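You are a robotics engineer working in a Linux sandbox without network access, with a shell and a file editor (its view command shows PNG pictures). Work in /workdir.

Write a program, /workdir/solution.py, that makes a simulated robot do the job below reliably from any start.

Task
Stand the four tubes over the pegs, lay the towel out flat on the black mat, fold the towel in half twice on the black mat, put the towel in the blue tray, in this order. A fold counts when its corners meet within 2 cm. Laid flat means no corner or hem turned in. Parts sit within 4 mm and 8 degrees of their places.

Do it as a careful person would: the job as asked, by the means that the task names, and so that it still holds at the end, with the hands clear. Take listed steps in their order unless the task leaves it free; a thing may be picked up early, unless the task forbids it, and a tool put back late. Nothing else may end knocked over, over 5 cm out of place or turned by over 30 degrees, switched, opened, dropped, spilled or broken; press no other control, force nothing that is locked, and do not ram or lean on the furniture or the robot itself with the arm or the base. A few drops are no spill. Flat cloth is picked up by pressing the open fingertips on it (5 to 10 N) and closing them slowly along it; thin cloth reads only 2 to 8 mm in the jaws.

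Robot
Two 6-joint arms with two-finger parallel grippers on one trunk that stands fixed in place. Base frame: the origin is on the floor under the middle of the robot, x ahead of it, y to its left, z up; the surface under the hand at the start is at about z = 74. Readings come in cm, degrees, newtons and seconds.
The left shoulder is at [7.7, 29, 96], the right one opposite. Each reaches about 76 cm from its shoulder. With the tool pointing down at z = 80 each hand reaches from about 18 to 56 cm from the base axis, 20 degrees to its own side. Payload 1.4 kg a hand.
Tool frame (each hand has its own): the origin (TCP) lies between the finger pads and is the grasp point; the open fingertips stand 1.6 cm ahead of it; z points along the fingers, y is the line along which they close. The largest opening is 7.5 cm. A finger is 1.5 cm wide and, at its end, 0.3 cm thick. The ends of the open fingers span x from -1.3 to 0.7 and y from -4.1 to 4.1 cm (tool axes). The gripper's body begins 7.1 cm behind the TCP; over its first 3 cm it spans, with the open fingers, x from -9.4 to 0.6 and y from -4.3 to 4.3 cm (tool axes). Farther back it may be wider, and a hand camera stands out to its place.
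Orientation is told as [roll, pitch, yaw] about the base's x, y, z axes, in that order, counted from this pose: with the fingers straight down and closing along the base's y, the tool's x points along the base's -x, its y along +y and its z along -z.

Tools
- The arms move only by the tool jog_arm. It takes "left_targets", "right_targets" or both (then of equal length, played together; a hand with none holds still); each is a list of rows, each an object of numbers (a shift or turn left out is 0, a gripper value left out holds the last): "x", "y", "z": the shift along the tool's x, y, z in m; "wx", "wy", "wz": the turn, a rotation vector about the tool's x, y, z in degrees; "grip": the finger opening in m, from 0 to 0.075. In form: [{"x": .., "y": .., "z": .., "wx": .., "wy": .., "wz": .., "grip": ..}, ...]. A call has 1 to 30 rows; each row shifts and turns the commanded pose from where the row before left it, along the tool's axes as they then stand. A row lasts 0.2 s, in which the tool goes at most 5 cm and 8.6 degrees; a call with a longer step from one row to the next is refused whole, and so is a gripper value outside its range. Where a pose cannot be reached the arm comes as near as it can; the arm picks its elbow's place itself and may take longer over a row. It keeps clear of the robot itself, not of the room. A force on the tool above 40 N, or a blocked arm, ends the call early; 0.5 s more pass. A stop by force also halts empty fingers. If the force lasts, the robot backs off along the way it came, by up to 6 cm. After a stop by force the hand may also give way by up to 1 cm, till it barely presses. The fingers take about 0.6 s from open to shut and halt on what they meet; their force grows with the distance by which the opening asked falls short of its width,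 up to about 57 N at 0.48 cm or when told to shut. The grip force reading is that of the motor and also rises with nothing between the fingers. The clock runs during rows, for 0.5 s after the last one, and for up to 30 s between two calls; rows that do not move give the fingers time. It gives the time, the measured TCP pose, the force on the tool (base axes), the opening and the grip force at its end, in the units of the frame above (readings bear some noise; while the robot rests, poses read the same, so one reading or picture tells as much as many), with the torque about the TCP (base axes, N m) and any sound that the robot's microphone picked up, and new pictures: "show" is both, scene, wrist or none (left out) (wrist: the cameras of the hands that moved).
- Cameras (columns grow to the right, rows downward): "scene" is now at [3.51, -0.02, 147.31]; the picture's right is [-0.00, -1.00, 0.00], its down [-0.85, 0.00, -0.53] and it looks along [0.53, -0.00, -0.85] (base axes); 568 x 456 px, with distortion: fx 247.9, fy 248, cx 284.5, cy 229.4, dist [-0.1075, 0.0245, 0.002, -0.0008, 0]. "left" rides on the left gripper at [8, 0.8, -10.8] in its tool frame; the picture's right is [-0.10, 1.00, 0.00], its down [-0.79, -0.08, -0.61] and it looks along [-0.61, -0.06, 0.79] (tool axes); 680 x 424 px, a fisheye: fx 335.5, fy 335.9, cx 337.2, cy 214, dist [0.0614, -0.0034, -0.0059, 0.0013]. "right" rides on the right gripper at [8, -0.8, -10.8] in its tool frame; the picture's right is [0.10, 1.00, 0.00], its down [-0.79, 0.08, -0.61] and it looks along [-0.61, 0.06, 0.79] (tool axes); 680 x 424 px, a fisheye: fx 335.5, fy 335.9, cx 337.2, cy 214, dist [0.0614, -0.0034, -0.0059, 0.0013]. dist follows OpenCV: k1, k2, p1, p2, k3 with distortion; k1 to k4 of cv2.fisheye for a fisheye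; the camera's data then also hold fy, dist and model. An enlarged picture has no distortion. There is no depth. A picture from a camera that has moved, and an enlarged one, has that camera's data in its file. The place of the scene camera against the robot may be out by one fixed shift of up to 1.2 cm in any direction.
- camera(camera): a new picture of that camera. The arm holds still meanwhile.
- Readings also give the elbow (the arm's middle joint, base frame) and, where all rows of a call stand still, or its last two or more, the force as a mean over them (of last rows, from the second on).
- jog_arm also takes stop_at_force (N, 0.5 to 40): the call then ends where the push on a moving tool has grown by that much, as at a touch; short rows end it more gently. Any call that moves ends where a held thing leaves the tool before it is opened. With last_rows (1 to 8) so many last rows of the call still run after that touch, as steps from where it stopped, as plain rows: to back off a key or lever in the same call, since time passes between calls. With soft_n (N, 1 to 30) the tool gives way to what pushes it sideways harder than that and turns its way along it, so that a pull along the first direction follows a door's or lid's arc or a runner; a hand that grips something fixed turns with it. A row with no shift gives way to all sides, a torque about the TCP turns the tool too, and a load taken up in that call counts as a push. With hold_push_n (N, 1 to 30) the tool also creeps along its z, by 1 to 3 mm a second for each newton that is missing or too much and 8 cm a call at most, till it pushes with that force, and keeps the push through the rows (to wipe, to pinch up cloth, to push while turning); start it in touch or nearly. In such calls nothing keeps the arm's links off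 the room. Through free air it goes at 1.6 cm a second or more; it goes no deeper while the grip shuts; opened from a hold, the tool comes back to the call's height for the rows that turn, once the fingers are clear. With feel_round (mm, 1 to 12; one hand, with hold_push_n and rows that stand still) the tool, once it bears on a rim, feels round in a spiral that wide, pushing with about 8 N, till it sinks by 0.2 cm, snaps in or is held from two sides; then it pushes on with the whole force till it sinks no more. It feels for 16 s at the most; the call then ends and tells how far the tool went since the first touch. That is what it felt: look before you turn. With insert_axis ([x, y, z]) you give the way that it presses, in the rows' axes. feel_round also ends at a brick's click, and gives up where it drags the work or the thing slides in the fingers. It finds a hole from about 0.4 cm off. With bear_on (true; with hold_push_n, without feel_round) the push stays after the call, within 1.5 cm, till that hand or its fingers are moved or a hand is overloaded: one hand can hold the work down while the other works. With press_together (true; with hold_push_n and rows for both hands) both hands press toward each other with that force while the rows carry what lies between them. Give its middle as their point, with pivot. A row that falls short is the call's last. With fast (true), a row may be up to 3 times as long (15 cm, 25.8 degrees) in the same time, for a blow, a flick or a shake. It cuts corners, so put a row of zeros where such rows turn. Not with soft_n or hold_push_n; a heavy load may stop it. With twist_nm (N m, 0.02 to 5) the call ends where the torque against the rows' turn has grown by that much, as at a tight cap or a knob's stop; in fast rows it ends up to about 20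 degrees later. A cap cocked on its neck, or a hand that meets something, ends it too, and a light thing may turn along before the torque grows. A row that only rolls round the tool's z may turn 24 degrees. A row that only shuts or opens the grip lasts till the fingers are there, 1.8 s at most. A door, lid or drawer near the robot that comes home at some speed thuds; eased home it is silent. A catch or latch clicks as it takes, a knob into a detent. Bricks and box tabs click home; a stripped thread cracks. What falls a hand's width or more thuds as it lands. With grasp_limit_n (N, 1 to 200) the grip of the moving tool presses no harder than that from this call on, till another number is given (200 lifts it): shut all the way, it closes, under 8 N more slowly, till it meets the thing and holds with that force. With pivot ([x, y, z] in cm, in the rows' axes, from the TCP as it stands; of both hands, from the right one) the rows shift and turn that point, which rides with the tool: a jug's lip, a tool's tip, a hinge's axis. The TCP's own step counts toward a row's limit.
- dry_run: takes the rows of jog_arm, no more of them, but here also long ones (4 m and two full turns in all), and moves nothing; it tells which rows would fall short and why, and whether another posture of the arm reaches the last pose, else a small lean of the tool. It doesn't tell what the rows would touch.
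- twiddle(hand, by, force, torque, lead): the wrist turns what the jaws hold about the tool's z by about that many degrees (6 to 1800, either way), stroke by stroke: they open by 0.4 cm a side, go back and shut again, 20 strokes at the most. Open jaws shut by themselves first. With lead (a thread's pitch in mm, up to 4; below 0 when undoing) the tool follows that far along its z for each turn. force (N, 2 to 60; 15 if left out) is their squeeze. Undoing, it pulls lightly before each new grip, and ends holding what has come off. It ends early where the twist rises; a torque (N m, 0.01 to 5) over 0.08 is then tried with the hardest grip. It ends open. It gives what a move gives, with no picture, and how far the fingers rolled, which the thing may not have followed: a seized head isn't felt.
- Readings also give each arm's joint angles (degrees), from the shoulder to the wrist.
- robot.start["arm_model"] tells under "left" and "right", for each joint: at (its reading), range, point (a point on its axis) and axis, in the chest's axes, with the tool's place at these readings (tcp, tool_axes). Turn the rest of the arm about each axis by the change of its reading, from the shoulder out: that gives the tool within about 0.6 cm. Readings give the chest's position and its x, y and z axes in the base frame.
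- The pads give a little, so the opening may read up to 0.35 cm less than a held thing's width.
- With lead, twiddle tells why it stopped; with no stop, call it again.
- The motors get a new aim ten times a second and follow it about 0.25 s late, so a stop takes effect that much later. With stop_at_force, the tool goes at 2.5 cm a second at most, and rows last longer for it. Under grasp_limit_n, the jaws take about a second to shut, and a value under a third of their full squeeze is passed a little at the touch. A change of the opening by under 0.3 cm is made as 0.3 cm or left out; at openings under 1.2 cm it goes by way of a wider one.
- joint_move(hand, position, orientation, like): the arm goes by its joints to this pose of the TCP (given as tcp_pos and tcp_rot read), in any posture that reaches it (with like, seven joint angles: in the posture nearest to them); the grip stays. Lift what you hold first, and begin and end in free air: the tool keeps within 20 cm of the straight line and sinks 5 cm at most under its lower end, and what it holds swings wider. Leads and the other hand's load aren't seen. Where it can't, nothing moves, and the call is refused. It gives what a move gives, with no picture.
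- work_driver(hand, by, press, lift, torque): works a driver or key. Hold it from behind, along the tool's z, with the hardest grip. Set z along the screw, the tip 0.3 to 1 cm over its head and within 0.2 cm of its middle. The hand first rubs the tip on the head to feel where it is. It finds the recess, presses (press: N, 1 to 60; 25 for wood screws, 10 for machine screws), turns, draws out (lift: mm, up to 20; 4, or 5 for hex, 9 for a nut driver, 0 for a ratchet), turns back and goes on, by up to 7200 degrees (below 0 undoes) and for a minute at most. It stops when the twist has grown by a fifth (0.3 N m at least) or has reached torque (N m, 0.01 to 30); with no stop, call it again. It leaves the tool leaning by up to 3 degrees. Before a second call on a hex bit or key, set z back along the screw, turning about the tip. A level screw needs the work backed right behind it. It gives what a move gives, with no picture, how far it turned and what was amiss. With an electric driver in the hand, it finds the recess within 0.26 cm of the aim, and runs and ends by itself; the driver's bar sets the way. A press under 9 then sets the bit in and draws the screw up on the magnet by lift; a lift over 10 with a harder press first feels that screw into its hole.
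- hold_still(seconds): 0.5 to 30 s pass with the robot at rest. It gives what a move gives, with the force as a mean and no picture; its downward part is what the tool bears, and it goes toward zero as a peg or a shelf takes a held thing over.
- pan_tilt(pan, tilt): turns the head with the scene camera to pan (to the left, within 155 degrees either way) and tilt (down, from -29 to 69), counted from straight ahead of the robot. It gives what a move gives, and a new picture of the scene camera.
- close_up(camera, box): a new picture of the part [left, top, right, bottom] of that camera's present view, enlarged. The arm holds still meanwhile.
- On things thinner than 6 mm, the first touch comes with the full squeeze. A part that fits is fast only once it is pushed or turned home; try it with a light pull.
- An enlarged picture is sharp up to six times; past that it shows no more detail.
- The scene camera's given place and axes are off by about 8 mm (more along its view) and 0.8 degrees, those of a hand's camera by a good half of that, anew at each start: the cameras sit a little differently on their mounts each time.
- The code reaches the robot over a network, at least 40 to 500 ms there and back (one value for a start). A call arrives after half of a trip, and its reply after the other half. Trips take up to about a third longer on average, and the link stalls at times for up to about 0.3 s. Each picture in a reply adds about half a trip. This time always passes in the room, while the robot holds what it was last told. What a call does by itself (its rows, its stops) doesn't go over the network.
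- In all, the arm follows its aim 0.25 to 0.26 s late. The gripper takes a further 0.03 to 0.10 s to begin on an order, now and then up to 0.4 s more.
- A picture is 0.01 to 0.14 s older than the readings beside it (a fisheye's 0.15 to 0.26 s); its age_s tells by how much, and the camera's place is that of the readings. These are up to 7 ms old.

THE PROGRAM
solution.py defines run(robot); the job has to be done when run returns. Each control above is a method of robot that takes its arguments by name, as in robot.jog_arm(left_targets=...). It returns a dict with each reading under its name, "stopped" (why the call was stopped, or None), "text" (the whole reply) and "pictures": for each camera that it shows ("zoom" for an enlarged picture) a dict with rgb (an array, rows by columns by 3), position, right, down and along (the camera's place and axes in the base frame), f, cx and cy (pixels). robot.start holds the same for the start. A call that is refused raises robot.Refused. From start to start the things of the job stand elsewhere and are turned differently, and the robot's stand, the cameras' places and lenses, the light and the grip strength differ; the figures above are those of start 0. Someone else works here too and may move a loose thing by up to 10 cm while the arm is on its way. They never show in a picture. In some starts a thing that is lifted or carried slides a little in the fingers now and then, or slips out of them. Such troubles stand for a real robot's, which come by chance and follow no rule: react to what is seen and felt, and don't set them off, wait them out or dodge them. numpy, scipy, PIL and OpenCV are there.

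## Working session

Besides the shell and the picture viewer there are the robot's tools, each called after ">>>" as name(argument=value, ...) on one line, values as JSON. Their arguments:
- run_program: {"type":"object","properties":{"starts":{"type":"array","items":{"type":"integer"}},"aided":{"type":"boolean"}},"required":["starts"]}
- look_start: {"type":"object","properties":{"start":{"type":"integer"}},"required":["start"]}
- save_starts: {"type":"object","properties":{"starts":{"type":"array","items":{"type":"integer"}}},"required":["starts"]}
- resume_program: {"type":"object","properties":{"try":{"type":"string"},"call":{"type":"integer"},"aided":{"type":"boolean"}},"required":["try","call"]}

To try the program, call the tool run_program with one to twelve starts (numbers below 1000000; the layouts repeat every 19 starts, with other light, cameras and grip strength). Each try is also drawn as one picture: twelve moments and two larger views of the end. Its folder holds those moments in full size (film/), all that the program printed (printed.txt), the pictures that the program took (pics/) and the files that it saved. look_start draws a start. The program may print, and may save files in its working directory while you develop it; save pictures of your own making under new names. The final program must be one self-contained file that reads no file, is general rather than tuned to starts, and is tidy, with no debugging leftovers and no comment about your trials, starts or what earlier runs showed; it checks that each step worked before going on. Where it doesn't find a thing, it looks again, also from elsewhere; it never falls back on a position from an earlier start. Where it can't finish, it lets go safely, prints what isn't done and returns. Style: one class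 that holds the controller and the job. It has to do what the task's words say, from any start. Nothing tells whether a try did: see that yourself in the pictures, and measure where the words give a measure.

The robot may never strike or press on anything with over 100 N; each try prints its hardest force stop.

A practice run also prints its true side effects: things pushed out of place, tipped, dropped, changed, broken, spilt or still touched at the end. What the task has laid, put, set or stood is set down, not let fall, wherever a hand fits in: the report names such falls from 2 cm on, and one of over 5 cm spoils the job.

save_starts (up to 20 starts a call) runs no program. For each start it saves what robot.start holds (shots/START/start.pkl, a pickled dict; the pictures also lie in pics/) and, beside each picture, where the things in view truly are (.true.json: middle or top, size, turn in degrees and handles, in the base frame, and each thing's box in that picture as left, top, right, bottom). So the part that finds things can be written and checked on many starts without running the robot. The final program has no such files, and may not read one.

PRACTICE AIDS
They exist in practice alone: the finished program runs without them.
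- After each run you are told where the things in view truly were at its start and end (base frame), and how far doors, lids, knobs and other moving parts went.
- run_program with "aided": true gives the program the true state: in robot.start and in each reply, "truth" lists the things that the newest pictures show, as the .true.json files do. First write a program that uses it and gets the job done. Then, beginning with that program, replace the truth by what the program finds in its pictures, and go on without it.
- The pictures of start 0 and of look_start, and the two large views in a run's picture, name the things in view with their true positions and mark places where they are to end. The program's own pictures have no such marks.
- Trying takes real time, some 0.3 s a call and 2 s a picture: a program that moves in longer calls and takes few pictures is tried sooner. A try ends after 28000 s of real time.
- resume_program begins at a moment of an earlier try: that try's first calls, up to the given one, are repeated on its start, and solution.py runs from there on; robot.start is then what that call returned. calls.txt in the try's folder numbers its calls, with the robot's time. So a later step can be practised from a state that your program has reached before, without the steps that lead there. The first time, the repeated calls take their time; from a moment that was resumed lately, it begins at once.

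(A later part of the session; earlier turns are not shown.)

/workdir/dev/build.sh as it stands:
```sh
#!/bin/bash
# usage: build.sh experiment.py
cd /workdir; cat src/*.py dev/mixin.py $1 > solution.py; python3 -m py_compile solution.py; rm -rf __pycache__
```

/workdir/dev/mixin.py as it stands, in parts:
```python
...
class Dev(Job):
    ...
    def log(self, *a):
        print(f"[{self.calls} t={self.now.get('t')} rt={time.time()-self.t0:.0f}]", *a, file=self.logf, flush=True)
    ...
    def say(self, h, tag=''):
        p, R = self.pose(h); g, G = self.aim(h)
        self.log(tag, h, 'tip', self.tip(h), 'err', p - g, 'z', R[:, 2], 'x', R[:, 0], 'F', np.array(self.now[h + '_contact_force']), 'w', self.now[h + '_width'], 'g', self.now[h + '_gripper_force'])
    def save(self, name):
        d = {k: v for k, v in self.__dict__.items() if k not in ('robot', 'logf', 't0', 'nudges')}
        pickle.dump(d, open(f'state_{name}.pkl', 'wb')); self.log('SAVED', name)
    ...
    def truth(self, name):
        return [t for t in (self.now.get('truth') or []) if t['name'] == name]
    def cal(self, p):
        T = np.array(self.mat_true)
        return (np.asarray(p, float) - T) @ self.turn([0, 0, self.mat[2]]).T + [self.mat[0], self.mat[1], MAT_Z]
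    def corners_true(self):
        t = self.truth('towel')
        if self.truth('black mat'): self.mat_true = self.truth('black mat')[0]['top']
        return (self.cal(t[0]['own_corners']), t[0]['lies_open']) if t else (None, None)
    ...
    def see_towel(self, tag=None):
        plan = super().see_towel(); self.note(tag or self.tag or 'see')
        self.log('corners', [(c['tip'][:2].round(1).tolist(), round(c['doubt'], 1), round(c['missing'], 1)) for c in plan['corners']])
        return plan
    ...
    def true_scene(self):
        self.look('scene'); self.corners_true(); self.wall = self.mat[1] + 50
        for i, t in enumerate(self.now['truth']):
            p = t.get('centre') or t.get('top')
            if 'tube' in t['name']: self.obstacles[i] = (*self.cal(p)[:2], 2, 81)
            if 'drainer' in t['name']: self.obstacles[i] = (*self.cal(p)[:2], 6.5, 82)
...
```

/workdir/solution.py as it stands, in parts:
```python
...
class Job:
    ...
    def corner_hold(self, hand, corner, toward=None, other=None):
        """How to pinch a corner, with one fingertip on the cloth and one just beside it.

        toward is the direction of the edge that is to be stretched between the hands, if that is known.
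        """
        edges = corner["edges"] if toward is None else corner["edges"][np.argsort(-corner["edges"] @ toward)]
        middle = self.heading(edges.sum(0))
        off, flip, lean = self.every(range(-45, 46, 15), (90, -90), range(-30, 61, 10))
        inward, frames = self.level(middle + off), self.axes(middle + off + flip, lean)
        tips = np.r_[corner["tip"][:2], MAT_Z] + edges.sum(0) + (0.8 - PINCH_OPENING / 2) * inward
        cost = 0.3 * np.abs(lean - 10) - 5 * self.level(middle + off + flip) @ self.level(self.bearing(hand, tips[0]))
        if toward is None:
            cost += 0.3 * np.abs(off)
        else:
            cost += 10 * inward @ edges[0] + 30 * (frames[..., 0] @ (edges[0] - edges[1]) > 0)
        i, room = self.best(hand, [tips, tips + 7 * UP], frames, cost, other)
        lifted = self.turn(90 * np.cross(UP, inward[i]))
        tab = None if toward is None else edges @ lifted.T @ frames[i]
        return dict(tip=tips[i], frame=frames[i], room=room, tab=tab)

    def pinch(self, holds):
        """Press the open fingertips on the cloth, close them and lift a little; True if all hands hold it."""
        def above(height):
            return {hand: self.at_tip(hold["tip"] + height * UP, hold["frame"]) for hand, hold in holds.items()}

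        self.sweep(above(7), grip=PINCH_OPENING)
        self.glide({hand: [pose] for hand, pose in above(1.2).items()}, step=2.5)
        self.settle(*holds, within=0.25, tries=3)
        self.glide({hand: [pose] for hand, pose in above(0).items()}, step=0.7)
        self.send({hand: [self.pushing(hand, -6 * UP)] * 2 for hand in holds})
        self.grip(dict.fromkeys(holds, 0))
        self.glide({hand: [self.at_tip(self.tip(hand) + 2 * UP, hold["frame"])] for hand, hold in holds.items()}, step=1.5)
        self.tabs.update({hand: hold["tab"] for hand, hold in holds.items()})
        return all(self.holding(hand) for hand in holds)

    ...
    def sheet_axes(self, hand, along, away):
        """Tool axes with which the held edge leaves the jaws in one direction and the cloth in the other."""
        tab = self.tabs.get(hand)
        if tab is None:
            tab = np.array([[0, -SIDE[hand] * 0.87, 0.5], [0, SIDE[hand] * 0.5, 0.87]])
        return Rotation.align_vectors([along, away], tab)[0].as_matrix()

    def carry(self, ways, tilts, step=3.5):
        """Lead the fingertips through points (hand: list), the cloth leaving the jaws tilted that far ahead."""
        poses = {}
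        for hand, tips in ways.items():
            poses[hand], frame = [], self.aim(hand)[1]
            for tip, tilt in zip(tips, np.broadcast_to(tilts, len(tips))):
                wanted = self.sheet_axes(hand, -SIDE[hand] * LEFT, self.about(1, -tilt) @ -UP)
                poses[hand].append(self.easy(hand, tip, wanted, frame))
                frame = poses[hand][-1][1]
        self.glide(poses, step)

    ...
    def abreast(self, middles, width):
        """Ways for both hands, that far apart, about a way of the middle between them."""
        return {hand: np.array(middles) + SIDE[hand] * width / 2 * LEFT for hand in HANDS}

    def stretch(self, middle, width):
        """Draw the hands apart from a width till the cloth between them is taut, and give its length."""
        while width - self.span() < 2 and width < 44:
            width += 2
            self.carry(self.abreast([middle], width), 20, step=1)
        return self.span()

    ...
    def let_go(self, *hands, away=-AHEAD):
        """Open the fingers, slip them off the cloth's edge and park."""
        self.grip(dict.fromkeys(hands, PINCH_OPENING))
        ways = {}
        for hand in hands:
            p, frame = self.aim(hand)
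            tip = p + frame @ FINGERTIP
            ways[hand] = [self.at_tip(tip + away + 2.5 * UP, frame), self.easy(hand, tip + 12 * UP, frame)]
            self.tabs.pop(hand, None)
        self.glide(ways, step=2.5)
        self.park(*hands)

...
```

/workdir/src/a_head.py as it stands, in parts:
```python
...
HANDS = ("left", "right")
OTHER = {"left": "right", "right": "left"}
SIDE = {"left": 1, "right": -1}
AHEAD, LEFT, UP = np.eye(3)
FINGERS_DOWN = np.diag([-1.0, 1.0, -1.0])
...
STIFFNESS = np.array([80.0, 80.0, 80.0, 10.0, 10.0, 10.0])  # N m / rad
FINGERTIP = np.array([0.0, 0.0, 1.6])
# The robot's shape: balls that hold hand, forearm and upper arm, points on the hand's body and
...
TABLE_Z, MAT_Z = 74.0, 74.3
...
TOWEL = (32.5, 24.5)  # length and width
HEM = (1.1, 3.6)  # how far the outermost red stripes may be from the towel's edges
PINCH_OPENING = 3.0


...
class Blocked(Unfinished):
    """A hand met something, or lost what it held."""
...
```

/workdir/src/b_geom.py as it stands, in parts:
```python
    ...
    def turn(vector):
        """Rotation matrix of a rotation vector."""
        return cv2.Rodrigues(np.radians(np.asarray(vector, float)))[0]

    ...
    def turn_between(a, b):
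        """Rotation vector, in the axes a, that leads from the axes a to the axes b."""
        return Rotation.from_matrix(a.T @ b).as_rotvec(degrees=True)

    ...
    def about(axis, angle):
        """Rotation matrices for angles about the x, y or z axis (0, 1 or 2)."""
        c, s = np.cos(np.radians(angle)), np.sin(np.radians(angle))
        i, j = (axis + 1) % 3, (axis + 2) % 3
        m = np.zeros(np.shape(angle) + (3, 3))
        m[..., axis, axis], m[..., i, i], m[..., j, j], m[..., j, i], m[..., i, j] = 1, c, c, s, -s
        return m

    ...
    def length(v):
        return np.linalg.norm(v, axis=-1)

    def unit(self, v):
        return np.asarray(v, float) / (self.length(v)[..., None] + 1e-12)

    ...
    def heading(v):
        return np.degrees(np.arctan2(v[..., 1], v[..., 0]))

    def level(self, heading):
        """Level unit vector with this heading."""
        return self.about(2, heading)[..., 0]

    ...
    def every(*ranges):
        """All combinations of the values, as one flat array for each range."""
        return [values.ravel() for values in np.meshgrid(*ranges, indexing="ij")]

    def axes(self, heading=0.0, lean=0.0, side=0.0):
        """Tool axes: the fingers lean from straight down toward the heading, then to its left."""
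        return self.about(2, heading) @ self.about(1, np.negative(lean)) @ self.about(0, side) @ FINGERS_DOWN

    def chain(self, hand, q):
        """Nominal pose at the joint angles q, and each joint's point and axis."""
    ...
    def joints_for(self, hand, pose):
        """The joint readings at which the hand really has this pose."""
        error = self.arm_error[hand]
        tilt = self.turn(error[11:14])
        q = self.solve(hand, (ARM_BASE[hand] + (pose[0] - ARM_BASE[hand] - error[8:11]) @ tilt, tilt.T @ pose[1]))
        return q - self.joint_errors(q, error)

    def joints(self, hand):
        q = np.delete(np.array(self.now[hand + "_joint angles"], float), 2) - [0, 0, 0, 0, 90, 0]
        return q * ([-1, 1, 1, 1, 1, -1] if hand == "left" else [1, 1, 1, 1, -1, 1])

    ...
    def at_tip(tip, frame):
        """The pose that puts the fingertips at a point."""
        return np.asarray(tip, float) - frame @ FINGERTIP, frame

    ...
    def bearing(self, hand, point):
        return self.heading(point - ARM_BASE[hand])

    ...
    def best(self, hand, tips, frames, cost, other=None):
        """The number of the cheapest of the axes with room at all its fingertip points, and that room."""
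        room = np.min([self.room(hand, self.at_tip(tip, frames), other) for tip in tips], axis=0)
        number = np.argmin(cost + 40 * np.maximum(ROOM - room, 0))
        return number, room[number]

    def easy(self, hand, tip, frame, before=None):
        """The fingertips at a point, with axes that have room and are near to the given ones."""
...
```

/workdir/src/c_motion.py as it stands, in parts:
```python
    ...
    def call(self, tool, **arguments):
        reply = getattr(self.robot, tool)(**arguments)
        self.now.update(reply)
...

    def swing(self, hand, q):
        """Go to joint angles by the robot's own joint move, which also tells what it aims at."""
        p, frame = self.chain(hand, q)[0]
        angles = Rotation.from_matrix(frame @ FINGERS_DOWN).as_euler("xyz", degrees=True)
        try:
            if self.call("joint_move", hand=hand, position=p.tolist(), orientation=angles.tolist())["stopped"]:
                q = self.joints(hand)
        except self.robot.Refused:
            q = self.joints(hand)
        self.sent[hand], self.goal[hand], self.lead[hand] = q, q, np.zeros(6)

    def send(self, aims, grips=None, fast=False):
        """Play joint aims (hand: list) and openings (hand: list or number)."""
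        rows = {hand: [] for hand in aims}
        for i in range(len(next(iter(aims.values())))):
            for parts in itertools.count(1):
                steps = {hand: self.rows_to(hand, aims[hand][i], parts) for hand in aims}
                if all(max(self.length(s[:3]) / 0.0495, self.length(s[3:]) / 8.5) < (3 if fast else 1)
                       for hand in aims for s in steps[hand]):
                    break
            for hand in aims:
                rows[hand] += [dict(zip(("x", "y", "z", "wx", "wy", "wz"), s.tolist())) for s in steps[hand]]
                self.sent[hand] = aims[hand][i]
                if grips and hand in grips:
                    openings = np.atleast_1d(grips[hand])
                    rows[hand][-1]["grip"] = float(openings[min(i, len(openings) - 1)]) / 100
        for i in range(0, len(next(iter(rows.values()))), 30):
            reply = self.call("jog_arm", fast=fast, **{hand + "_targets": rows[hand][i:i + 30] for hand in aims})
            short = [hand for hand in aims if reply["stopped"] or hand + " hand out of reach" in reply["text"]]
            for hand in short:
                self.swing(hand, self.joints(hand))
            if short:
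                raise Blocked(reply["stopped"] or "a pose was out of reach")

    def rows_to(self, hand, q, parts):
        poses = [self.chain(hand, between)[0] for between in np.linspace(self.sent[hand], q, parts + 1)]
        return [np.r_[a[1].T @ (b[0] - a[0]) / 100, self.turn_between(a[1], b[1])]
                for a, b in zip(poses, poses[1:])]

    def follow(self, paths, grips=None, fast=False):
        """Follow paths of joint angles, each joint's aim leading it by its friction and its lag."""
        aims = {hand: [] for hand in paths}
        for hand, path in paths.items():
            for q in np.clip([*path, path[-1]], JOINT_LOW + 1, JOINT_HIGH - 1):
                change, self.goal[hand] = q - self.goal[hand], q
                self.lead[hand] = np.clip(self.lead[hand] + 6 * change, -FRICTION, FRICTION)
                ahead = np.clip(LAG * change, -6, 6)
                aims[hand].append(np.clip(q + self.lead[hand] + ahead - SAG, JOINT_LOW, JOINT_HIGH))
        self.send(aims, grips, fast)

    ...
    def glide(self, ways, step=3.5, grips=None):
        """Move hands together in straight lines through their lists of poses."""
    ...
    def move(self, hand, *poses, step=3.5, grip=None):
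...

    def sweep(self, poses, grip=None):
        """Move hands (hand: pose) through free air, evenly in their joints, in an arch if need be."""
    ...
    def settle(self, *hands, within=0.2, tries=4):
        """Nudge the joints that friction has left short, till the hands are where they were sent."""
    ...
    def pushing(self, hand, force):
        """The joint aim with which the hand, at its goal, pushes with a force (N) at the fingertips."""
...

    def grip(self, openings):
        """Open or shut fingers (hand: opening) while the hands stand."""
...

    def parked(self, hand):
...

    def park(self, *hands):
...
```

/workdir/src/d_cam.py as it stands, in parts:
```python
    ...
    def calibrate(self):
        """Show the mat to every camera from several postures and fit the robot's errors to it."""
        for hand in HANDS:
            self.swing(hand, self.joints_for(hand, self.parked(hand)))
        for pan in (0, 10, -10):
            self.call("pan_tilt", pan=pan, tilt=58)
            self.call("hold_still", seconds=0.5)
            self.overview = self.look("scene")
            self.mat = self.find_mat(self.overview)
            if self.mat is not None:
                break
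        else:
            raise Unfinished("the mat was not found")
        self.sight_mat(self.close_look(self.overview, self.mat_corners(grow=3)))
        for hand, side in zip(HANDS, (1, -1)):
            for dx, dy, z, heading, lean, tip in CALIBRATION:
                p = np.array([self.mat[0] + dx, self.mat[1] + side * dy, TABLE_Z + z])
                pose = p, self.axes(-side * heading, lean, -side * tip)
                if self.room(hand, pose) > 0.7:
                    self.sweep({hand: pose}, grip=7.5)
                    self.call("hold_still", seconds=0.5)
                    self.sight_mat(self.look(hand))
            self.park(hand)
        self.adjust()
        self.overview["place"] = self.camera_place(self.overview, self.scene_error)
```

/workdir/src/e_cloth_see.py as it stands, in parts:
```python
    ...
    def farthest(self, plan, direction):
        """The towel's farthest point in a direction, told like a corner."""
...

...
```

View /workdir/pics/m.png

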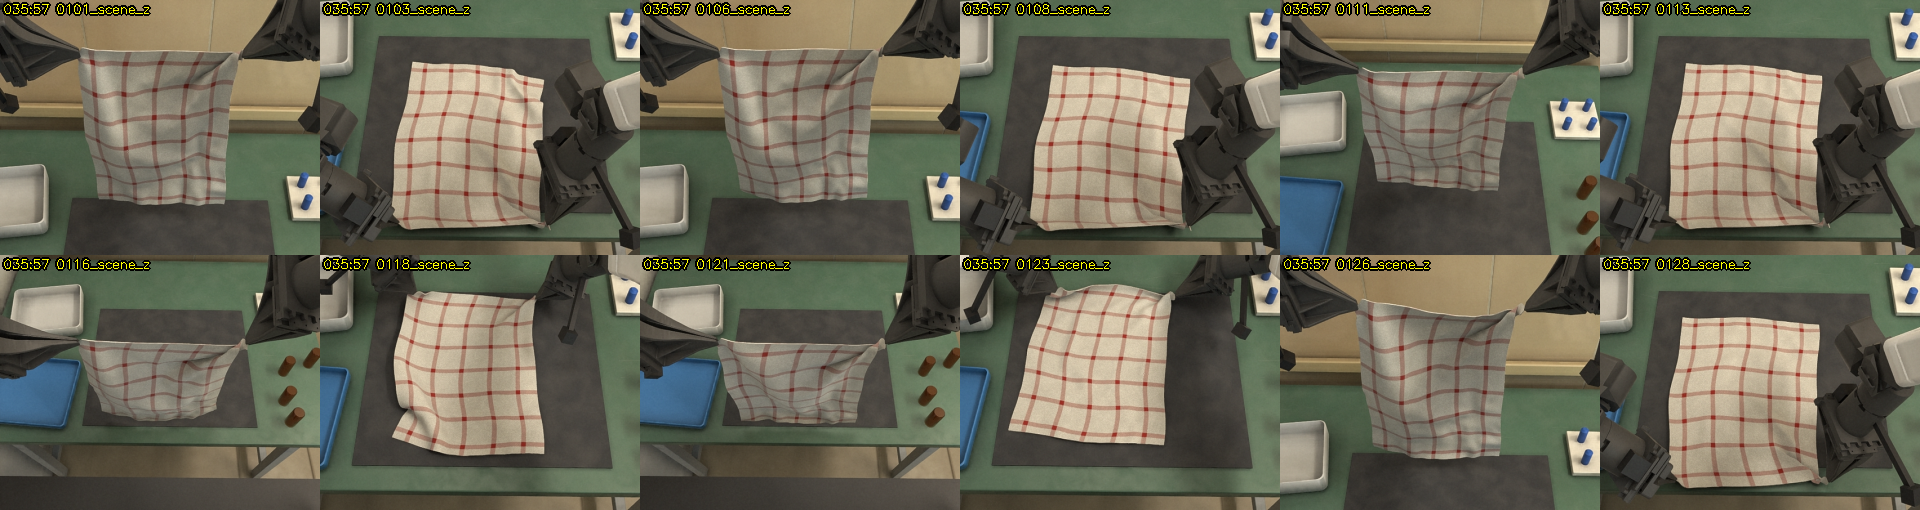

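```bash
cd /workdir; python3 - <<'EOF'
s=open('src/c_motion.py').read()
a=s.index('    def swing('); b=s.index('    def follow(')
s=s[:a]+'''    def swing(self, hand, q):
        """Go to joint angles by the robot's own joint move, which also tells what it aims at; True if it got there."""
        p, frame = self.chain(hand, q)[0]
        angles = Rotation.from_matrix(frame @ FINGERS_DOWN).as_euler("xyz", degrees=True)
        try:
            there = not self.call("joint_move", hand=hand, position=p.tolist(), orientation=angles.tolist())["stopped"]
        except self.robot.Refused:
            there = False
        self.sent[hand] = q if there else self.joints(hand)
        return there

    def take_over(self, hand, q):
        """Start afresh from joint angles."""
        self.swing(hand, q)
        self.goal[hand], self.lead[hand] = self.sent[hand], np.zeros(6)

    def send(self, aims, grips=None, fast=False):
        """Play joint aims (hand: list) and openings (hand: number)."""
        path = [dict(self.sent)]
        for aim in zip(*aims.values()):
            for parts in itertools.count(1):
                steps = {hand: np.linspace(path[-1][hand], q, parts + 1) for hand, q in zip(aims, aim)}
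                if all(np.all(self.length(self.rows(hand, steps[hand]).reshape(-1, 2, 3)) < ROW_LIMITS * (3 if fast else 1))
                       for hand in aims):
                    break
            path += [{hand: steps[hand][i + 1] for hand in aims} for i in range(parts)]
        for first in range(0, len(path) - 1, 30):
            part, targets = path[first:first + 31], {}
            for hand in aims:
                rows = [dict(zip(ROW_NAMES, row)) for row in self.rows(hand, np.array([q[hand] for q in part])).tolist()]
                if grips and hand in grips:
                    rows[0]["grip"] = grips[hand] / 100
                targets[hand + "_targets"], self.sent[hand] = rows, part[-1][hand]
            reply = self.call("jog_arm", fast=fast, **targets)
            short = [hand for hand in aims if hand + " hand out of reach" in reply["text"]]
            if reply["stopped"] or not all(self.swing(hand, self.sent[hand]) for hand in short):
                for hand in aims:
                    self.take_over(hand, self.joints(hand))
                raise Blocked(reply["stopped"] or "a pose was out of reach")

    def rows(self, hand, path):
        """The rows of jog_arm that lead along a path of joint angles."""
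        p, frames = self.chain(hand, path)[0]
        shifts = np.einsum("nij,ni->nj", frames[:-1], np.diff(p, axis=0)) / 100
        return np.c_[shifts, self.turn_between(frames[:-1], frames[1:])]

'''+s[b:]
s=s.replace('''    def follow(self, paths, grips=None, fast=False):''','''    def follow(self, paths, grips=None, fast=False):''')
open('src/c_motion.py','w').write(s)
s=open('src/b_geom.py').read()
s=s.replace("Rotation.from_matrix(a.T @ b)","Rotation.from_matrix(np.swapaxes(a, -1, -2) @ b)")
open('src/b_geom.py','w').write(s)
s=open('src/d_cam.py').read()
s=s.replace("self.swing(hand, self.joints_for(hand, self.parked(hand)))","self.take_over(hand, self.joints_for(hand, self.parked(hand)))")
open('src/d_cam.py','w').write(s)
s=open('src/a_head.py').read()
s=s.replace("FINGERTIP = ","ROW_NAMES, ROW_LIMITS = (\"x\", \"y\", \"z\", \"wx\", \"wy\", \"wz\"), np.array([0.0495, 8.5])\nFINGERTIP = ")
s=s.replace("PINCH_OPENING = 3.0\n","FLING = 14.0  # cm a row: so fast that the cloth's free edge trails behind\n")
open('src/a_head.py','w').write(s)
EOF
cat > src/f_cloth.py <<'EOF'
    # ---------------------------------------------------------- handling the towel

    def corner_hold(self, hand, corner, toward=None, other=None, style=(1.2, 1.2, 3.5, 0)):
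        """How to pinch a corner, with one fingertip on the cloth and one just beside it.

        toward is the direction of the edge that is to be stretched between the hands, if that is known.
        """
        beside, deeper, opening, kind = style
        edges = corner["edges"] if toward is None else corner["edges"][np.argsort(-corner["edges"] @ toward)]
        middle = self.heading(edges.sum(0))
        off, flip, lean = self.every(range(-45, 46, 15), (90, -90), range(-30, 61, 10))
        inward, frames = self.level(middle + off), self.axes(middle + off + flip, lean)
        tips = np.r_[corner["tip"][:2], MAT_Z] + beside * edges.sum(0) + (deeper - opening / 2) * inward
        cost = 0.3 * np.abs(lean - 10) - 5 * self.level(middle + off + flip) @ self.level(self.bearing(hand, tips[0]))
        if toward is None:
            cost += 0.3 * np.abs(off)
        elif kind == 0:
            cost += 20 * inward @ edges[0] + 30 * (frames[..., 0] @ (edges[0] - edges[1]) > 0)
        else:
            cost += 20 * inward @ edges[1] + 30 * (frames[..., 0] @ (edges[0] - edges[1]) > 0)
        i, room = self.best(hand, [tips, tips + 7 * UP], frames, cost, other)
        lifted = self.turn(90 * np.cross(UP, inward[i]))
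        tab = None if toward is None else edges @ lifted.T @ frames[i]
        return dict(tip=tips[i], frame=frames[i], room=room, tab=tab, opening=opening, off=off[i])

    def pinch(self, holds):
        """Press the open fingertips on the cloth, close them and lift a little; True if all hands hold it."""
        def above(height):
            return {hand: self.at_tip(hold["tip"] + height * UP, hold["frame"]) for hand, hold in holds.items()}

        self.sweep(above(7), grip=max(hold["opening"] for hold in holds.values()))
        self.glide({hand: [pose] for hand, pose in above(1.2).items()}, step=2.5)
        self.settle(*holds, within=0.25, tries=3)
        self.glide({hand: [pose] for hand, pose in above(0).items()}, step=0.7)
        self.send({hand: [self.pushing(hand, -6 * UP)] * 2 for hand in holds})
        self.grip(dict.fromkeys(holds, 0))
        self.tabs.update({hand: hold["tab"] for hand, hold in holds.items()})
        self.glide({hand: [self.at_tip(self.tip(hand) + 2 * UP, hold["frame"])] for hand, hold in holds.items()}, step=1.5)
        return all(self.holding(hand) for hand in holds)

    def holding(self, hand):
        return 0.05 < self.now[hand + "_width"] < 2

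    def sheet_axes(self, hand, along, away):
        """Tool axes with which the held edge leaves the jaws in one direction and the cloth in the other."""
        tab = self.tabs.get(hand)
        if tab is None:
            tab = np.array([[0, -SIDE[hand] * 0.87, 0.5], [0, SIDE[hand] * 0.5, 0.87]])
        return Rotation.align_vectors([along, away], tab)[0].as_matrix()

    def carry(self, ways, tilts, step=3.5):
        """Lead the fingertips through points (hand: list), the cloth leaving the jaws tilted that far ahead."""
        poses = {}
        for hand, tips in ways.items():
            poses[hand], frame = [], self.aim(hand)[1]
            for tip, tilt in zip(tips, np.broadcast_to(tilts, len(tips))):
                wanted = self.sheet_axes(hand, -SIDE[hand] * LEFT, self.about(1, -tilt) @ -UP)
                poses[hand].append(self.easy(hand, tip, wanted, frame))
                frame = poses[hand][-1][1]
        self.glide(poses, step)

    def span(self):
        return self.length(self.tip("left") - self.tip("right"))

    def abreast(self, middles, width):
        """Ways for both hands, that far apart, about a way of the middle between them."""
        return {hand: np.array(middles) + SIDE[hand] * width / 2 * LEFT for hand in HANDS}

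    def stretch(self, middle, width):
        """Draw the hands apart from a width till the cloth between them is taut, and give its length."""
        while width - self.span() < 1.2 and width < 44:
            width += 2
            self.carry(self.abreast([middle], width), 20, step=1)
        return self.span()

    def home(self):
        """Where the middle of the spread towel's near edge belongs."""
        return np.array([np.clip(41, self.mat[0] - 4, self.mat[0] + 4) - TOWEL[1] / 2, self.mat[1] + 1.5, MAT_Z])

    def hang(self):
        """Lift the cloth that both hands hold clear of the mat, stretch it, and give the length between them."""
        width = np.clip(self.span() - 3, 17, 27)
        top = self.home() + [24, 0, TOWEL[0] + 4]
        self.carry({hand: [self.tip(hand) + 14 * UP, way[0]] for hand, way in self.abreast([top], width).items()}, (0, 20))
        return self.stretch(top, width)

    def lay(self, width, depth):
        """Fling the hanging cloth, which is that wide and deep, onto the mat toward the robot."""
        near = self.home() - (depth - TOWEL[1]) / 2 * AHEAD + AHEAD
        near[0] = max(near[0], 27)
        top = near + [depth + 3, 0, depth + 4]
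        self.carry(self.abreast([top], width), 20)
        self.call("hold_still", seconds=0.5)
        self.mark("hung", top, width)
        way = near + np.array([[0.9, 0, 1.03], [0.62, 0, 0.75], [0.32, 0, 0.38], [0.05, 0, 0.11]]) * [depth + 3, 0, depth]
        self.carry(self.abreast(way, width), 30, step=FLING)
        self.carry(self.abreast([near + 2 * UP], width), 40, step=1.5)

    def trail(self, hand):
        """Let the cloth hang from one hand and fling it onto the mat toward that hand's side."""
        middle = np.array([min(self.mat[0] + 2, 45), self.mat[1], MAT_Z])
        way = middle + np.array([[0, -12, 38], [0, -9, 35], [0, 0, 26], [0, 10, 16], [0, 19, 8]]) * [1, SIDE[hand], 1]
        self.tabs[hand] = None
        self.carry({hand: [np.r_[self.tip(hand)[:2], way[0, 2] - 6], way[0]]}, 30)
        self.call("hold_still", seconds=0.5)
        self.carry({hand: way[1:]}, 30, step=FLING)

    def let_go(self, *hands, away=-AHEAD):
        """Open the fingers, slip them off the cloth's edge and park."""
        self.grip(dict.fromkeys(hands, 3.0))
        ways = {}
        for hand in hands:
            p, frame = self.aim(hand)
            tip = p + frame @ FINGERTIP
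            ways[hand] = [self.at_tip(tip + away + 2.5 * UP, frame), self.easy(hand, tip + 12 * UP, frame)]
            self.tabs.pop(hand, None)
        self.glide(ways, step=2.5)
        self.park(*hands)

    def tips(self, plan):
        """The open corners, and the other points that stick out."""
        found = list(plan["corners"])
        for direction in self.level(np.arange(0, 360, 45)):
            tip = self.farthest(plan, direction)
            if all(self.length(tip["tip"] - known["tip"]) > 4 for known in found):
                found.append(tip)
        return found

    def pair(self, plan, **style):
        """Holds for both hands at the two tips that promise most: best the ends of a long edge."""
        pairs = []
        for left, right in itertools.permutations(self.tips(plan), 2):
            apart, toward = self.length(right["tip"] - left["tip"]), self.unit(right["tip"] - left["tip"])
            edge = min((left["edges"] @ toward).max(), (-right["edges"] @ toward).max()) > 0.87
            cost = (left["doubt"] + right["doubt"] - 2 * edge - 3 * edge * (abs(apart - TOWEL[0]) < 4)
                    + 0.3 * max(22 - apart, 0) + toward[1] - 0.02 * (left["tip"][0] + right["tip"][0]))
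            if apart > 15 and toward[1] < 0.3:
                pairs.append((cost, left, right, toward if edge else None))
        for _, left, right, toward in sorted(pairs, key=lambda pair: pair[0]):
            first = self.corner_hold("left", left, toward, **style)
            second = self.corner_hold("right", right, None if toward is None else -toward,
                                      self.at_tip(first["tip"], first["frame"]), **style)
            if min(first["room"], second["room"]) > 0.5:
                return {"left": first, "right": second}
        return None

    def mark(self, *a):
        pass

EOF
cat > dev/e21.py <<'EOF'
def heap(j):
    h='left'; c,_=j.corners_true(); mid=j.cal(j.truth('towel')[0]['centre'])
    ex=j.unit((c[2]-c[1])*[1,1,0]); ey=np.cross(UP,ex); a,b=[(-4,-2),(-1,4),(-4,-4)][j.no%3]; t=mid+a*ex+b*ey
    hd,ln=j.every(j.bearing(h,t)+np.array([0,-20,20]),range(0,61,10)); F=j.axes(hd,ln); t[2]=75
    R=F[j.best(h,[t,t+10*UP],F,0.3*ln+0.1*abs(hd-hd[0]))[0]]
    for z in (76.4,75.6,74.8):
        t[2]=z
        if z>76: j.sweep({h:j.at_tip(t+9*UP,R)},grip=2.5)
        j.move(h,j.at_tip(t+2.5*UP,R),step=2,grip=2.5); j.settle(h); j.move(h,j.at_tip(t,R),step=1.5)
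        j.grip({h:0}); j.say(h,f'shut {z}')
        if j.now['left_width']>0.13: break
    j.move(h,j.at_tip(t+10*UP,R))
STYLES=[(1.0,0.8,3.0,0),(1.2,1.3,3.5,0),(1.2,1.8,2.4,0),(1.2,1.2,3.5,1)]
def main(j):
    j.calibrate(); j.true_scene(); j.save('cal'); heap(j); n=0
    for it in range(9):
        try:
            held=[h for h in HANDS if j.holding(h)]; style=(1.3,1.3,4.0,0)
            if len(held)==1:
                h=held[0]; o=OTHER[h]
                if o in j.tabs: j.let_go(o)
                j.trail(h); plan=j.see_towel('trail'); j.save(f'trail{it}')
                c=min(j.tips(plan),key=lambda c:c['doubt']+0.4*SIDE[h]*c['tip'][1]); holds={o:j.corner_hold(o,c,None,j.aim(h),style)}
            else:
                plan=j.see_towel('lay'); j.save(f'lay{it}')
                if it>1: style=STYLES[(j.no+n)%4]; n+=1
                holds=j.pair(plan,style=style)
            j.log('STYLE',style,[h['off'] for h in holds.values()],[h['tab'] is not None for h in holds.values()])
            if not j.pinch(holds):
                j.let_go(*holds,away=0*UP); continue
            w=j.hang(); j.lay(w-0.3,TOWEL[1] if w>27 or len(holds)==1 else TOWEL[0]); j.save(f'laid{it}')
            j.let_go(*HANDS)
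        except Blocked as e:
            j.log('BLOCKED',e,[j.now[h+'_width'] for h in HANDS])
            if all(map(j.holding,HANDS)) or not any(map(j.holding,HANDS)): j.let_go(*HANDS)
    j.see_towel('lay'); j.save('end')
EOF
bash dev/build.sh dev/e21.py
```

```text
(no output)
```

>>> run_program(starts=[62,63,64,65,66,67,68,69,70], aided=true)

```text
start 62: the program ran to its end; ended at 217 s after 143 calls; force stops 1, the hardest at 40 N; side effects: none; picture: runs/036_start62/film.png
truly, at the start (base frame, cm): peg drainer middle [61.4, -31.0, 76.5], turned 39.0 degrees; rinsed tube middle [26.8, -35.4, 77.3], turned -153.0 degrees; rinsed tube middle [48.8, -40.6, 77.3], turned -3.0 degrees; rinsed tube middle [33.9, -38.5, 77.3], turned -41.0 degrees; rinsed tube middle [30.0, -28.8, 77.3], turned 94.0 degrees; towel middle [50.3, 35.4, 75.9], its own corners [[46.2, 41.1, 77.2], [44.5, 27.0, 74.5], [57.9, 26.2, 74.5], [58.1, 43.3, 74.8]], 31% lying open; black mat top [38.0, -1.5, 74.3], turned -90.0 degrees; tray top [30.3, 32.6, 74.4], turned -93.0 degrees; blue tray middle [30.3, 32.6, 75.1], turned -93.0 degrees; low tub middle [50.7, 35.3, 76.0], turned -92.0 degrees
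truly, at the end (base frame, cm): peg drainer middle [61.4, -31.0, 76.5], turned 39.0 degrees; rinsed tube middle [26.8, -35.4, 77.3], turned -153.0 degrees; rinsed tube middle [33.9, -38.5, 77.3], turned -41.0 degrees; rinsed tube middle [30.0, -28.8, 77.3], turned 94.0 degrees; towel middle [35.9, -0.5, 75.3], its own corners [[23.4, 7.6, 74.6], [53.4, 2.8, 75.2], [38.9, -1.7, 74.4], [26.5, -8.1, 78.4]], 39% lying open; black mat top [38.0, -1.5, 74.3], turned -90.0 degrees; tray top [30.3, 32.6, 74.4], turned -93.0 degrees; low tub middle [50.5, 35.2, 76.0], turned -93.0 degrees; blue tray middle [30.3, 32.6, 75.1], turned -93.0 degrees
CRASH Blocked('stopped in row 9 (left hand): the arm was blocked; the commanded pose i

start 63: the program ran to its end; ended at 402 s after 233 calls; force stops 0; side effects: none; picture: runs/036_start63/film.png
truly, at the start (base frame, cm): peg drainer middle [62.3, -33.4, 76.5], turned 22.0 degrees; rinsed tube middle [40.8, -29.6, 77.3], turned 3.0 degrees; rinsed tube middle [49.6, -30.5, 77.3], turned 83.0 degrees; rinsed tube middle [30.8, -29.5, 77.3], turned -57.0 degrees; rinsed tube middle [38.0, -39.5, 77.3], turned 110.0 degrees; towel middle [61.9, 34.8, 75.9], its own corners [[56.7, 39.5, 77.2], [58.1, 25.3, 74.5], [71.3, 27.4, 74.5], [67.9, 44.1, 74.8]], 31% lying open; black mat top [48.0, -1.5, 74.3], turned -90.0 degrees; tray top [40.2, 32.9, 74.4], turned -90.0 degrees; blue tray middle [40.2, 32.9, 75.1], turned -90.0 degrees
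truly, at the end (base frame, cm): peg drainer middle [62.3, -33.4, 76.5], turned 22.0 degrees; rinsed tube middle [40.8, -29.6, 77.3], turned 3.0 degrees; rinsed tube middle [49.6, -30.5, 77.3], turned 83.0 degrees; rinsed tube middle [30.8, -29.5, 77.3], turned -57.0 degrees; rinsed tube middle [38.0, -39.5, 77.3], turned 110.0 degrees; towel middle [43.5, -0.5, 74.4], its own corners [[57.1, 16.6, 74.7], [55.8, -16.7, 75.3], [30.8, -16.5, 75.3], [32.4, 15.4, 75.1]], 100% lying open; black mat top [48.0, -1.5, 74.3], turned -90.0 degrees; tray top [40.2, 32.9, 74.4], turned -90.0 degrees; blue tray middle [40.2, 32.9, 75.1], turned -90.0 degrees

start 64: the program ran to its end; ended at 337 s after 214 calls; force stops 0; side effects: gc cloth is still touched; picture: runs/036_start64/film.png
truly, at the start (base frame, cm): peg drainer middle [55.0, -24.6, 76.5], turned -86.0 degrees; rinsed tube middle [61.5, -34.4, 77.3], turned -159.0 degrees; rinsed tube middle [44.9, -22.8, 77.3], turned 165.0 degrees; rinsed tube middle [37.8, -25.8, 77.3], turned -52.0 degrees; rinsed tube middle [35.7, -33.3, 77.3], turned -124.0 degrees; towel middle [55.4, 40.7, 75.9], its own corners [[50.9, 46.1, 77.2], [50.3, 31.8, 74.5], [63.6, 32.1, 74.5], [62.6, 49.1, 74.8]], 30% lying open; black mat top [43.0, 3.5, 74.3], turned -90.0 degrees; tray top [33.5, 39.2, 74.4], turned -93.0 degrees; blue tray middle [33.5, 39.2, 75.1], turned -93.0 degrees; low tub middle [55.8, 40.6, 76.0], turned -88.0 degrees
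truly, at the end (base frame, cm): peg drainer middle [55.0, -24.6, 76.5], turned -86.0 degrees; rinsed tube middle [61.5, -34.4, 77.3], turned -159.0 degrees; rinsed tube middle [44.9, -22.8, 77.3], turned 165.0 degrees; rinsed tube middle [37.8, -25.8, 77.3], turned -52.0 degrees; towel middle [40.4, 5.1, 74.6], its own corners [[27.8, 21.0, 76.6], [27.0, -10.3, 74.4], [50.4, -12.0, 75.7], [51.9, 19.9, 75.2]], 94% lying open; black mat top [43.0, 3.5, 74.3], turned -90.0 degrees; tray top [33.5, 39.2, 74.4], turned -93.0 degrees; low tub middle [55.8, 40.6, 76.0], turned -88.0 degrees; blue tray middle [33.5, 39.2, 75.1], turned -93.0 degrees

start 65: the program ran to its end; ended at 358 s after 230 calls; force stops 0; side effects: none; picture: runs/036_start65/film.png
truly, at the start (base frame, cm): peg drainer middle [56.8, -33.1, 76.5], turned -3.0 degrees; rinsed tube middle [21.6, -37.2, 77.3], turned 68.0 degrees; rinsed tube middle [35.2, -32.7, 77.3], turned -135.0 degrees; rinsed tube middle [22.6, -29.1, 77.3], turned -106.0 degrees; rinsed tube middle [28.1, -28.7, 77.3], turned -147.0 degrees; towel middle [57.5, 33.2, 75.9], its own corners [[52.4, 38.0, 77.2], [53.5, 23.8, 74.5], [66.7, 25.6, 74.5], [63.7, 42.4, 74.8]], 30% lying open; black mat top [38.0, -1.5, 74.3], turned -90.0 degrees; tray top [28.6, 34.4, 74.4], turned -86.0 degrees; blue tray middle [28.6, 34.4, 75.1], turned -86.0 degrees
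truly, at the end (base frame, cm): peg drainer middle [56.8, -33.1, 76.5], turned -3.0 degrees; rinsed tube middle [21.6, -37.2, 77.3], turned 68.0 degrees; rinsed tube middle [35.2, -32.7, 77.3], turned -135.0 degrees; rinsed tube middle [22.6, -29.1, 77.3], turned -106.0 degrees; rinsed tube middle [28.1, -28.7, 77.3], turned -147.0 degrees; towel middle [32.0, -1.7, 74.9], its own corners [[47.6, -5.2, 75.0], [27.9, 16.2, 74.4], [41.9, 4.0, 74.4], [28.5, -20.3, 75.2]], 57% lying open; black mat top [38.0, -1.5, 74.3], turned -90.0 degrees; tray top [28.6, 34.4, 74.4], turned -86.0 degrees; blue tray middle [28.6, 34.4, 75.1], turned -86.0 degrees

start 66: the program ran to its end; ended at 355 s after 219 calls; force stops 0; side effects: none; picture: runs/036_start66/film.png
truly, at the start (base frame, cm): peg drainer middle [50.0, -26.0, 76.5], turned -90.0 degrees; rinsed tube middle [41.2, -34.0, 77.3], turned 91.0 degrees; rinsed tube middle [51.0, -35.9, 77.3], turned 35.0 degrees; rinsed tube middle [28.5, -21.5, 77.3], turned -97.0 degrees; rinsed tube middle [35.5, -31.8, 77.3], turned -23.0 degrees; towel middle [60.1, 36.0, 75.9], its own corners [[56.2, 41.8, 77.2], [54.0, 27.8, 74.5], [67.3, 26.5, 74.5], [68.1, 43.6, 74.8]], 30% lying open; black mat top [43.0, 3.5, 74.3], turned -90.0 degrees; tray top [34.5, 38.0, 74.4], turned -90.0 degrees; blue tray middle [34.5, 38.0, 75.1], turned -90.0 degrees
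truly, at the end (base frame, cm): peg drainer middle [50.0, -26.0, 76.5], turned -90.0 degrees; rinsed tube middle [41.2, -34.0, 77.3], turned 91.0 degrees; rinsed tube middle [51.0, -35.9, 77.3], turned 35.0 degrees; rinsed tube middle [28.5, -21.5, 77.3], turned -97.0 degrees; rinsed tube middle [35.5, -31.8, 77.3], turned -23.0 degrees; towel middle [39.6, 5.9, 74.5], its own corners [[27.9, -11.1, 75.6], [27.2, 21.1, 75.3], [51.9, 22.6, 74.6], [51.4, -10.8, 74.4]], 99% lying open; black mat top [43.0, 3.5, 74.3], turned -90.0 degrees; tray top [34.5, 38.0, 74.4], turned -90.0 degrees; blue tray middle [34.5, 38.0, 75.1], turned -90.0 degrees

start 67: the program ran to its end; ended at 337 s after 204 calls; force stops 0; side effects: none; picture: runs/036_start67/film.png
truly, at the start (base frame, cm): peg drainer middle [51.8, -27.0, 76.5], turned 104.0 degrees; rinsed tube middle [29.6, -23.4, 77.3], turned 44.0 degrees; rinsed tube middle [39.1, -29.9, 77.3], turned -2.0 degrees; rinsed tube middle [29.9, -29.2, 77.3], turned 65.0 degrees; rinsed tube middle [34.6, -35.4, 77.3], turned 134.0 degrees; towel middle [57.0, 38.1, 75.9], its own corners [[53.6, 44.2, 77.2], [50.3, 30.3, 74.5], [63.5, 28.1, 74.5], [65.6, 45.0, 74.8]], 30% lying open; black mat top [43.0, 3.5, 74.3], turned -90.0 degrees; tray top [32.0, 38.0, 74.4], turned -90.0 degrees; blue tray middle [32.0, 38.0, 75.1], turned -90.0 degrees; low tub middle [57.4, 37.9, 76.0], turned -98.0 degrees
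truly, at the end (base frame, cm): peg drainer middle [51.8, -27.0, 76.5], turned 104.0 degrees; rinsed tube middle [29.6, -23.4, 77.3], turned 44.0 degrees; rinsed tube middle [39.1, -29.9, 77.3], turned -2.0 degrees; rinsed tube middle [29.9, -29.2, 77.3], turned 65.0 degrees; rinsed tube middle [34.6, -35.4, 77.3], turned 134.0 degrees; towel middle [31.2, 8.2, 74.9], its own corners [[36.4, 15.0, 74.4], [39.4, -3.0, 74.7], [34.2, -9.4, 74.4], [38.3, 19.2, 75.1]], 45% lying open; black mat top [43.0, 3.5, 74.3], turned -90.0 degrees; tray top [32.0, 38.0, 74.4], turned -90.0 degrees; blue tray middle [32.0, 38.0, 75.1], turned -90.0 degrees

start 68: the program ran to its end; ended at 466 s after 260 calls; force stops 0; side effects: none; picture: runs/036_start68/film.png
truly, at the start (base frame, cm): peg drainer middle [44.4, -34.3, 76.5], turned -172.0 degrees; rinsed tube middle [33.6, -28.2, 77.3], turned -97.0 degrees; rinsed tube middle [27.6, -39.0, 77.3], turned -36.0 degrees; rinsed tube middle [33.7, -36.3, 77.3], turned -105.0 degrees; rinsed tube middle [26.9, -31.0, 77.3], turned -162.0 degrees; towel middle [49.2, 32.5, 75.9], its own corners [[45.1, 38.2, 77.2], [43.3, 24.1, 74.5], [56.6, 23.2, 74.5], [57.0, 40.3, 74.8]], 30% lying open; black mat top [38.0, -1.5, 74.3], turned -90.0 degrees; tray top [28.0, 34.3, 74.4], turned -87.0 degrees; blue tray middle [28.0, 34.3, 75.1], turned -87.0 degrees; low tub middle [49.6, 32.3, 76.0], turned -93.0 degrees
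truly, at the end (base frame, cm): peg drainer middle [44.4, -34.3, 76.5], turned -172.0 degrees; rinsed tube middle [33.6, -28.2, 77.3], turned -97.0 degrees; rinsed tube middle [27.6, -39.0, 77.3], turned -36.0 degrees; rinsed tube middle [33.7, -36.3, 77.3], turned -105.0 degrees; rinsed tube middle [26.9, -31.0, 77.3], turned -162.0 degrees; towel middle [28.1, -1.8, 75.2], its own corners [[43.3, -6.3, 74.8], [26.4, 13.1, 75.3], [37.5, -0.6, 74.6], [22.3, -20.5, 75.1]], 52% lying open; black mat top [38.0, -1.5, 74.3], turned -90.0 degrees; tray top [28.0, 34.3, 74.4], turned -87.0 degrees; blue tray middle [28.0, 34.3, 75.1], turned -87.0 degrees; low tub middle [49.6, 32.3, 76.0], turned -93.0 degrees

start 69: the program ran to its end; ended at 382 s after 237 calls; force stops 0; side effects: none; picture: runs/036_start69/film.png
truly, at the start (base frame, cm): peg drainer middle [65.3, -37.4, 76.5], turned -105.0 degrees; rinsed tube middle [54.5, -36.4, 77.3], turned 60.0 degrees; rinsed tube middle [27.7, -33.0, 77.3], turned -28.0 degrees; rinsed tube middle [30.6, -39.2, 77.3], turned 121.0 degrees; rinsed tube middle [48.9, -31.4, 77.3], turned -161.0 degrees; towel middle [62.8, 27.0, 75.9], its own corners [[58.6, 32.5, 77.2], [57.3, 18.3, 74.5], [70.7, 18.0, 74.5], [70.4, 35.1, 74.8]], 31% lying open; black mat top [43.0, -6.5, 74.3], turned -90.0 degrees; tray top [32.9, 27.4, 74.4], turned -91.0 degrees; blue tray middle [32.9, 27.4, 75.1], turned -91.0 degrees; low tub middle [63.2, 26.8, 76.0], turned -90.0 degrees
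truly, at the end (base frame, cm): peg drainer middle [65.3, -37.4, 76.5], turned -105.0 degrees; rinsed tube middle [54.5, -36.4, 77.3], turned 60.0 degrees; rinsed tube middle [27.7, -33.0, 77.3], turned -28.0 degrees; rinsed tube middle [30.6, -39.2, 77.3], turned 121.0 degrees; rinsed tube middle [48.9, -31.4, 77.3], turned -161.0 degrees; towel middle [38.8, -3.8, 74.5], its own corners [[50.9, 14.7, 74.4], [52.5, -18.6, 74.4], [27.7, -21.4, 74.4], [26.1, 10.6, 74.8]], 99% lying open; black mat top [43.0, -6.5, 74.3], turned -90.0 degrees; tray top [32.9, 27.4, 74.4], turned -91.0 degrees; blue tray middle [32.9, 27.4, 75.1], turned -91.0 degrees

start 70: the program ran to its end; ended at 421 s after 242 calls; force stops 0; side effects: none; picture: runs/036_start70/film.png
truly, at the start (base frame, cm): peg drainer middle [50.7, -27.8, 76.5], turned 46.0 degrees; rinsed tube middle [38.9, -27.8, 77.3], turned -121.0 degrees; rinsed tube middle [36.4, -21.7, 77.3], turned -62.0 degrees; rinsed tube middle [32.1, -34.3, 77.3], turned 110.0 degrees; rinsed tube middle [30.0, -24.9, 77.3], turned -169.0 degrees; towel middle [59.6, 40.7, 75.9], its own corners [[56.2, 46.8, 77.2], [52.9, 33.0, 74.5], [66.1, 30.7, 74.5], [68.3, 47.7, 74.8]], 30% lying open; black mat top [43.0, 3.5, 74.3], turned -90.0 degrees; tray top [33.0, 37.4, 74.4], turned -91.0 degrees; blue tray middle [33.0, 37.4, 75.1], turned -91.0 degrees
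truly, at the end (base frame, cm): peg drainer middle [50.7, -27.8, 76.5], turned 46.0 degrees; rinsed tube middle [38.9, -27.8, 77.3], turned -121.0 degrees; rinsed tube middle [36.4, -21.7, 77.3], turned -62.0 degrees; rinsed tube middle [32.1, -34.3, 77.3], turned 110.0 degrees; rinsed tube middle [30.0, -24.9, 77.3], turned -169.0 degrees; towel middle [31.3, 6.9, 74.9], its own corners [[44.6, 12.8, 74.4], [27.4, -12.2, 74.4], [43.1, 2.3, 74.5], [23.3, 25.1, 75.2]], 54% lying open; black mat top [43.0, 3.5, 74.3], turned -90.0 degrees; tray top [33.0, 37.4, 74.4], turned -91.0 degrees; blue tray middle [33.0, 37.4, 75.1], turned -91.0 degrees
```

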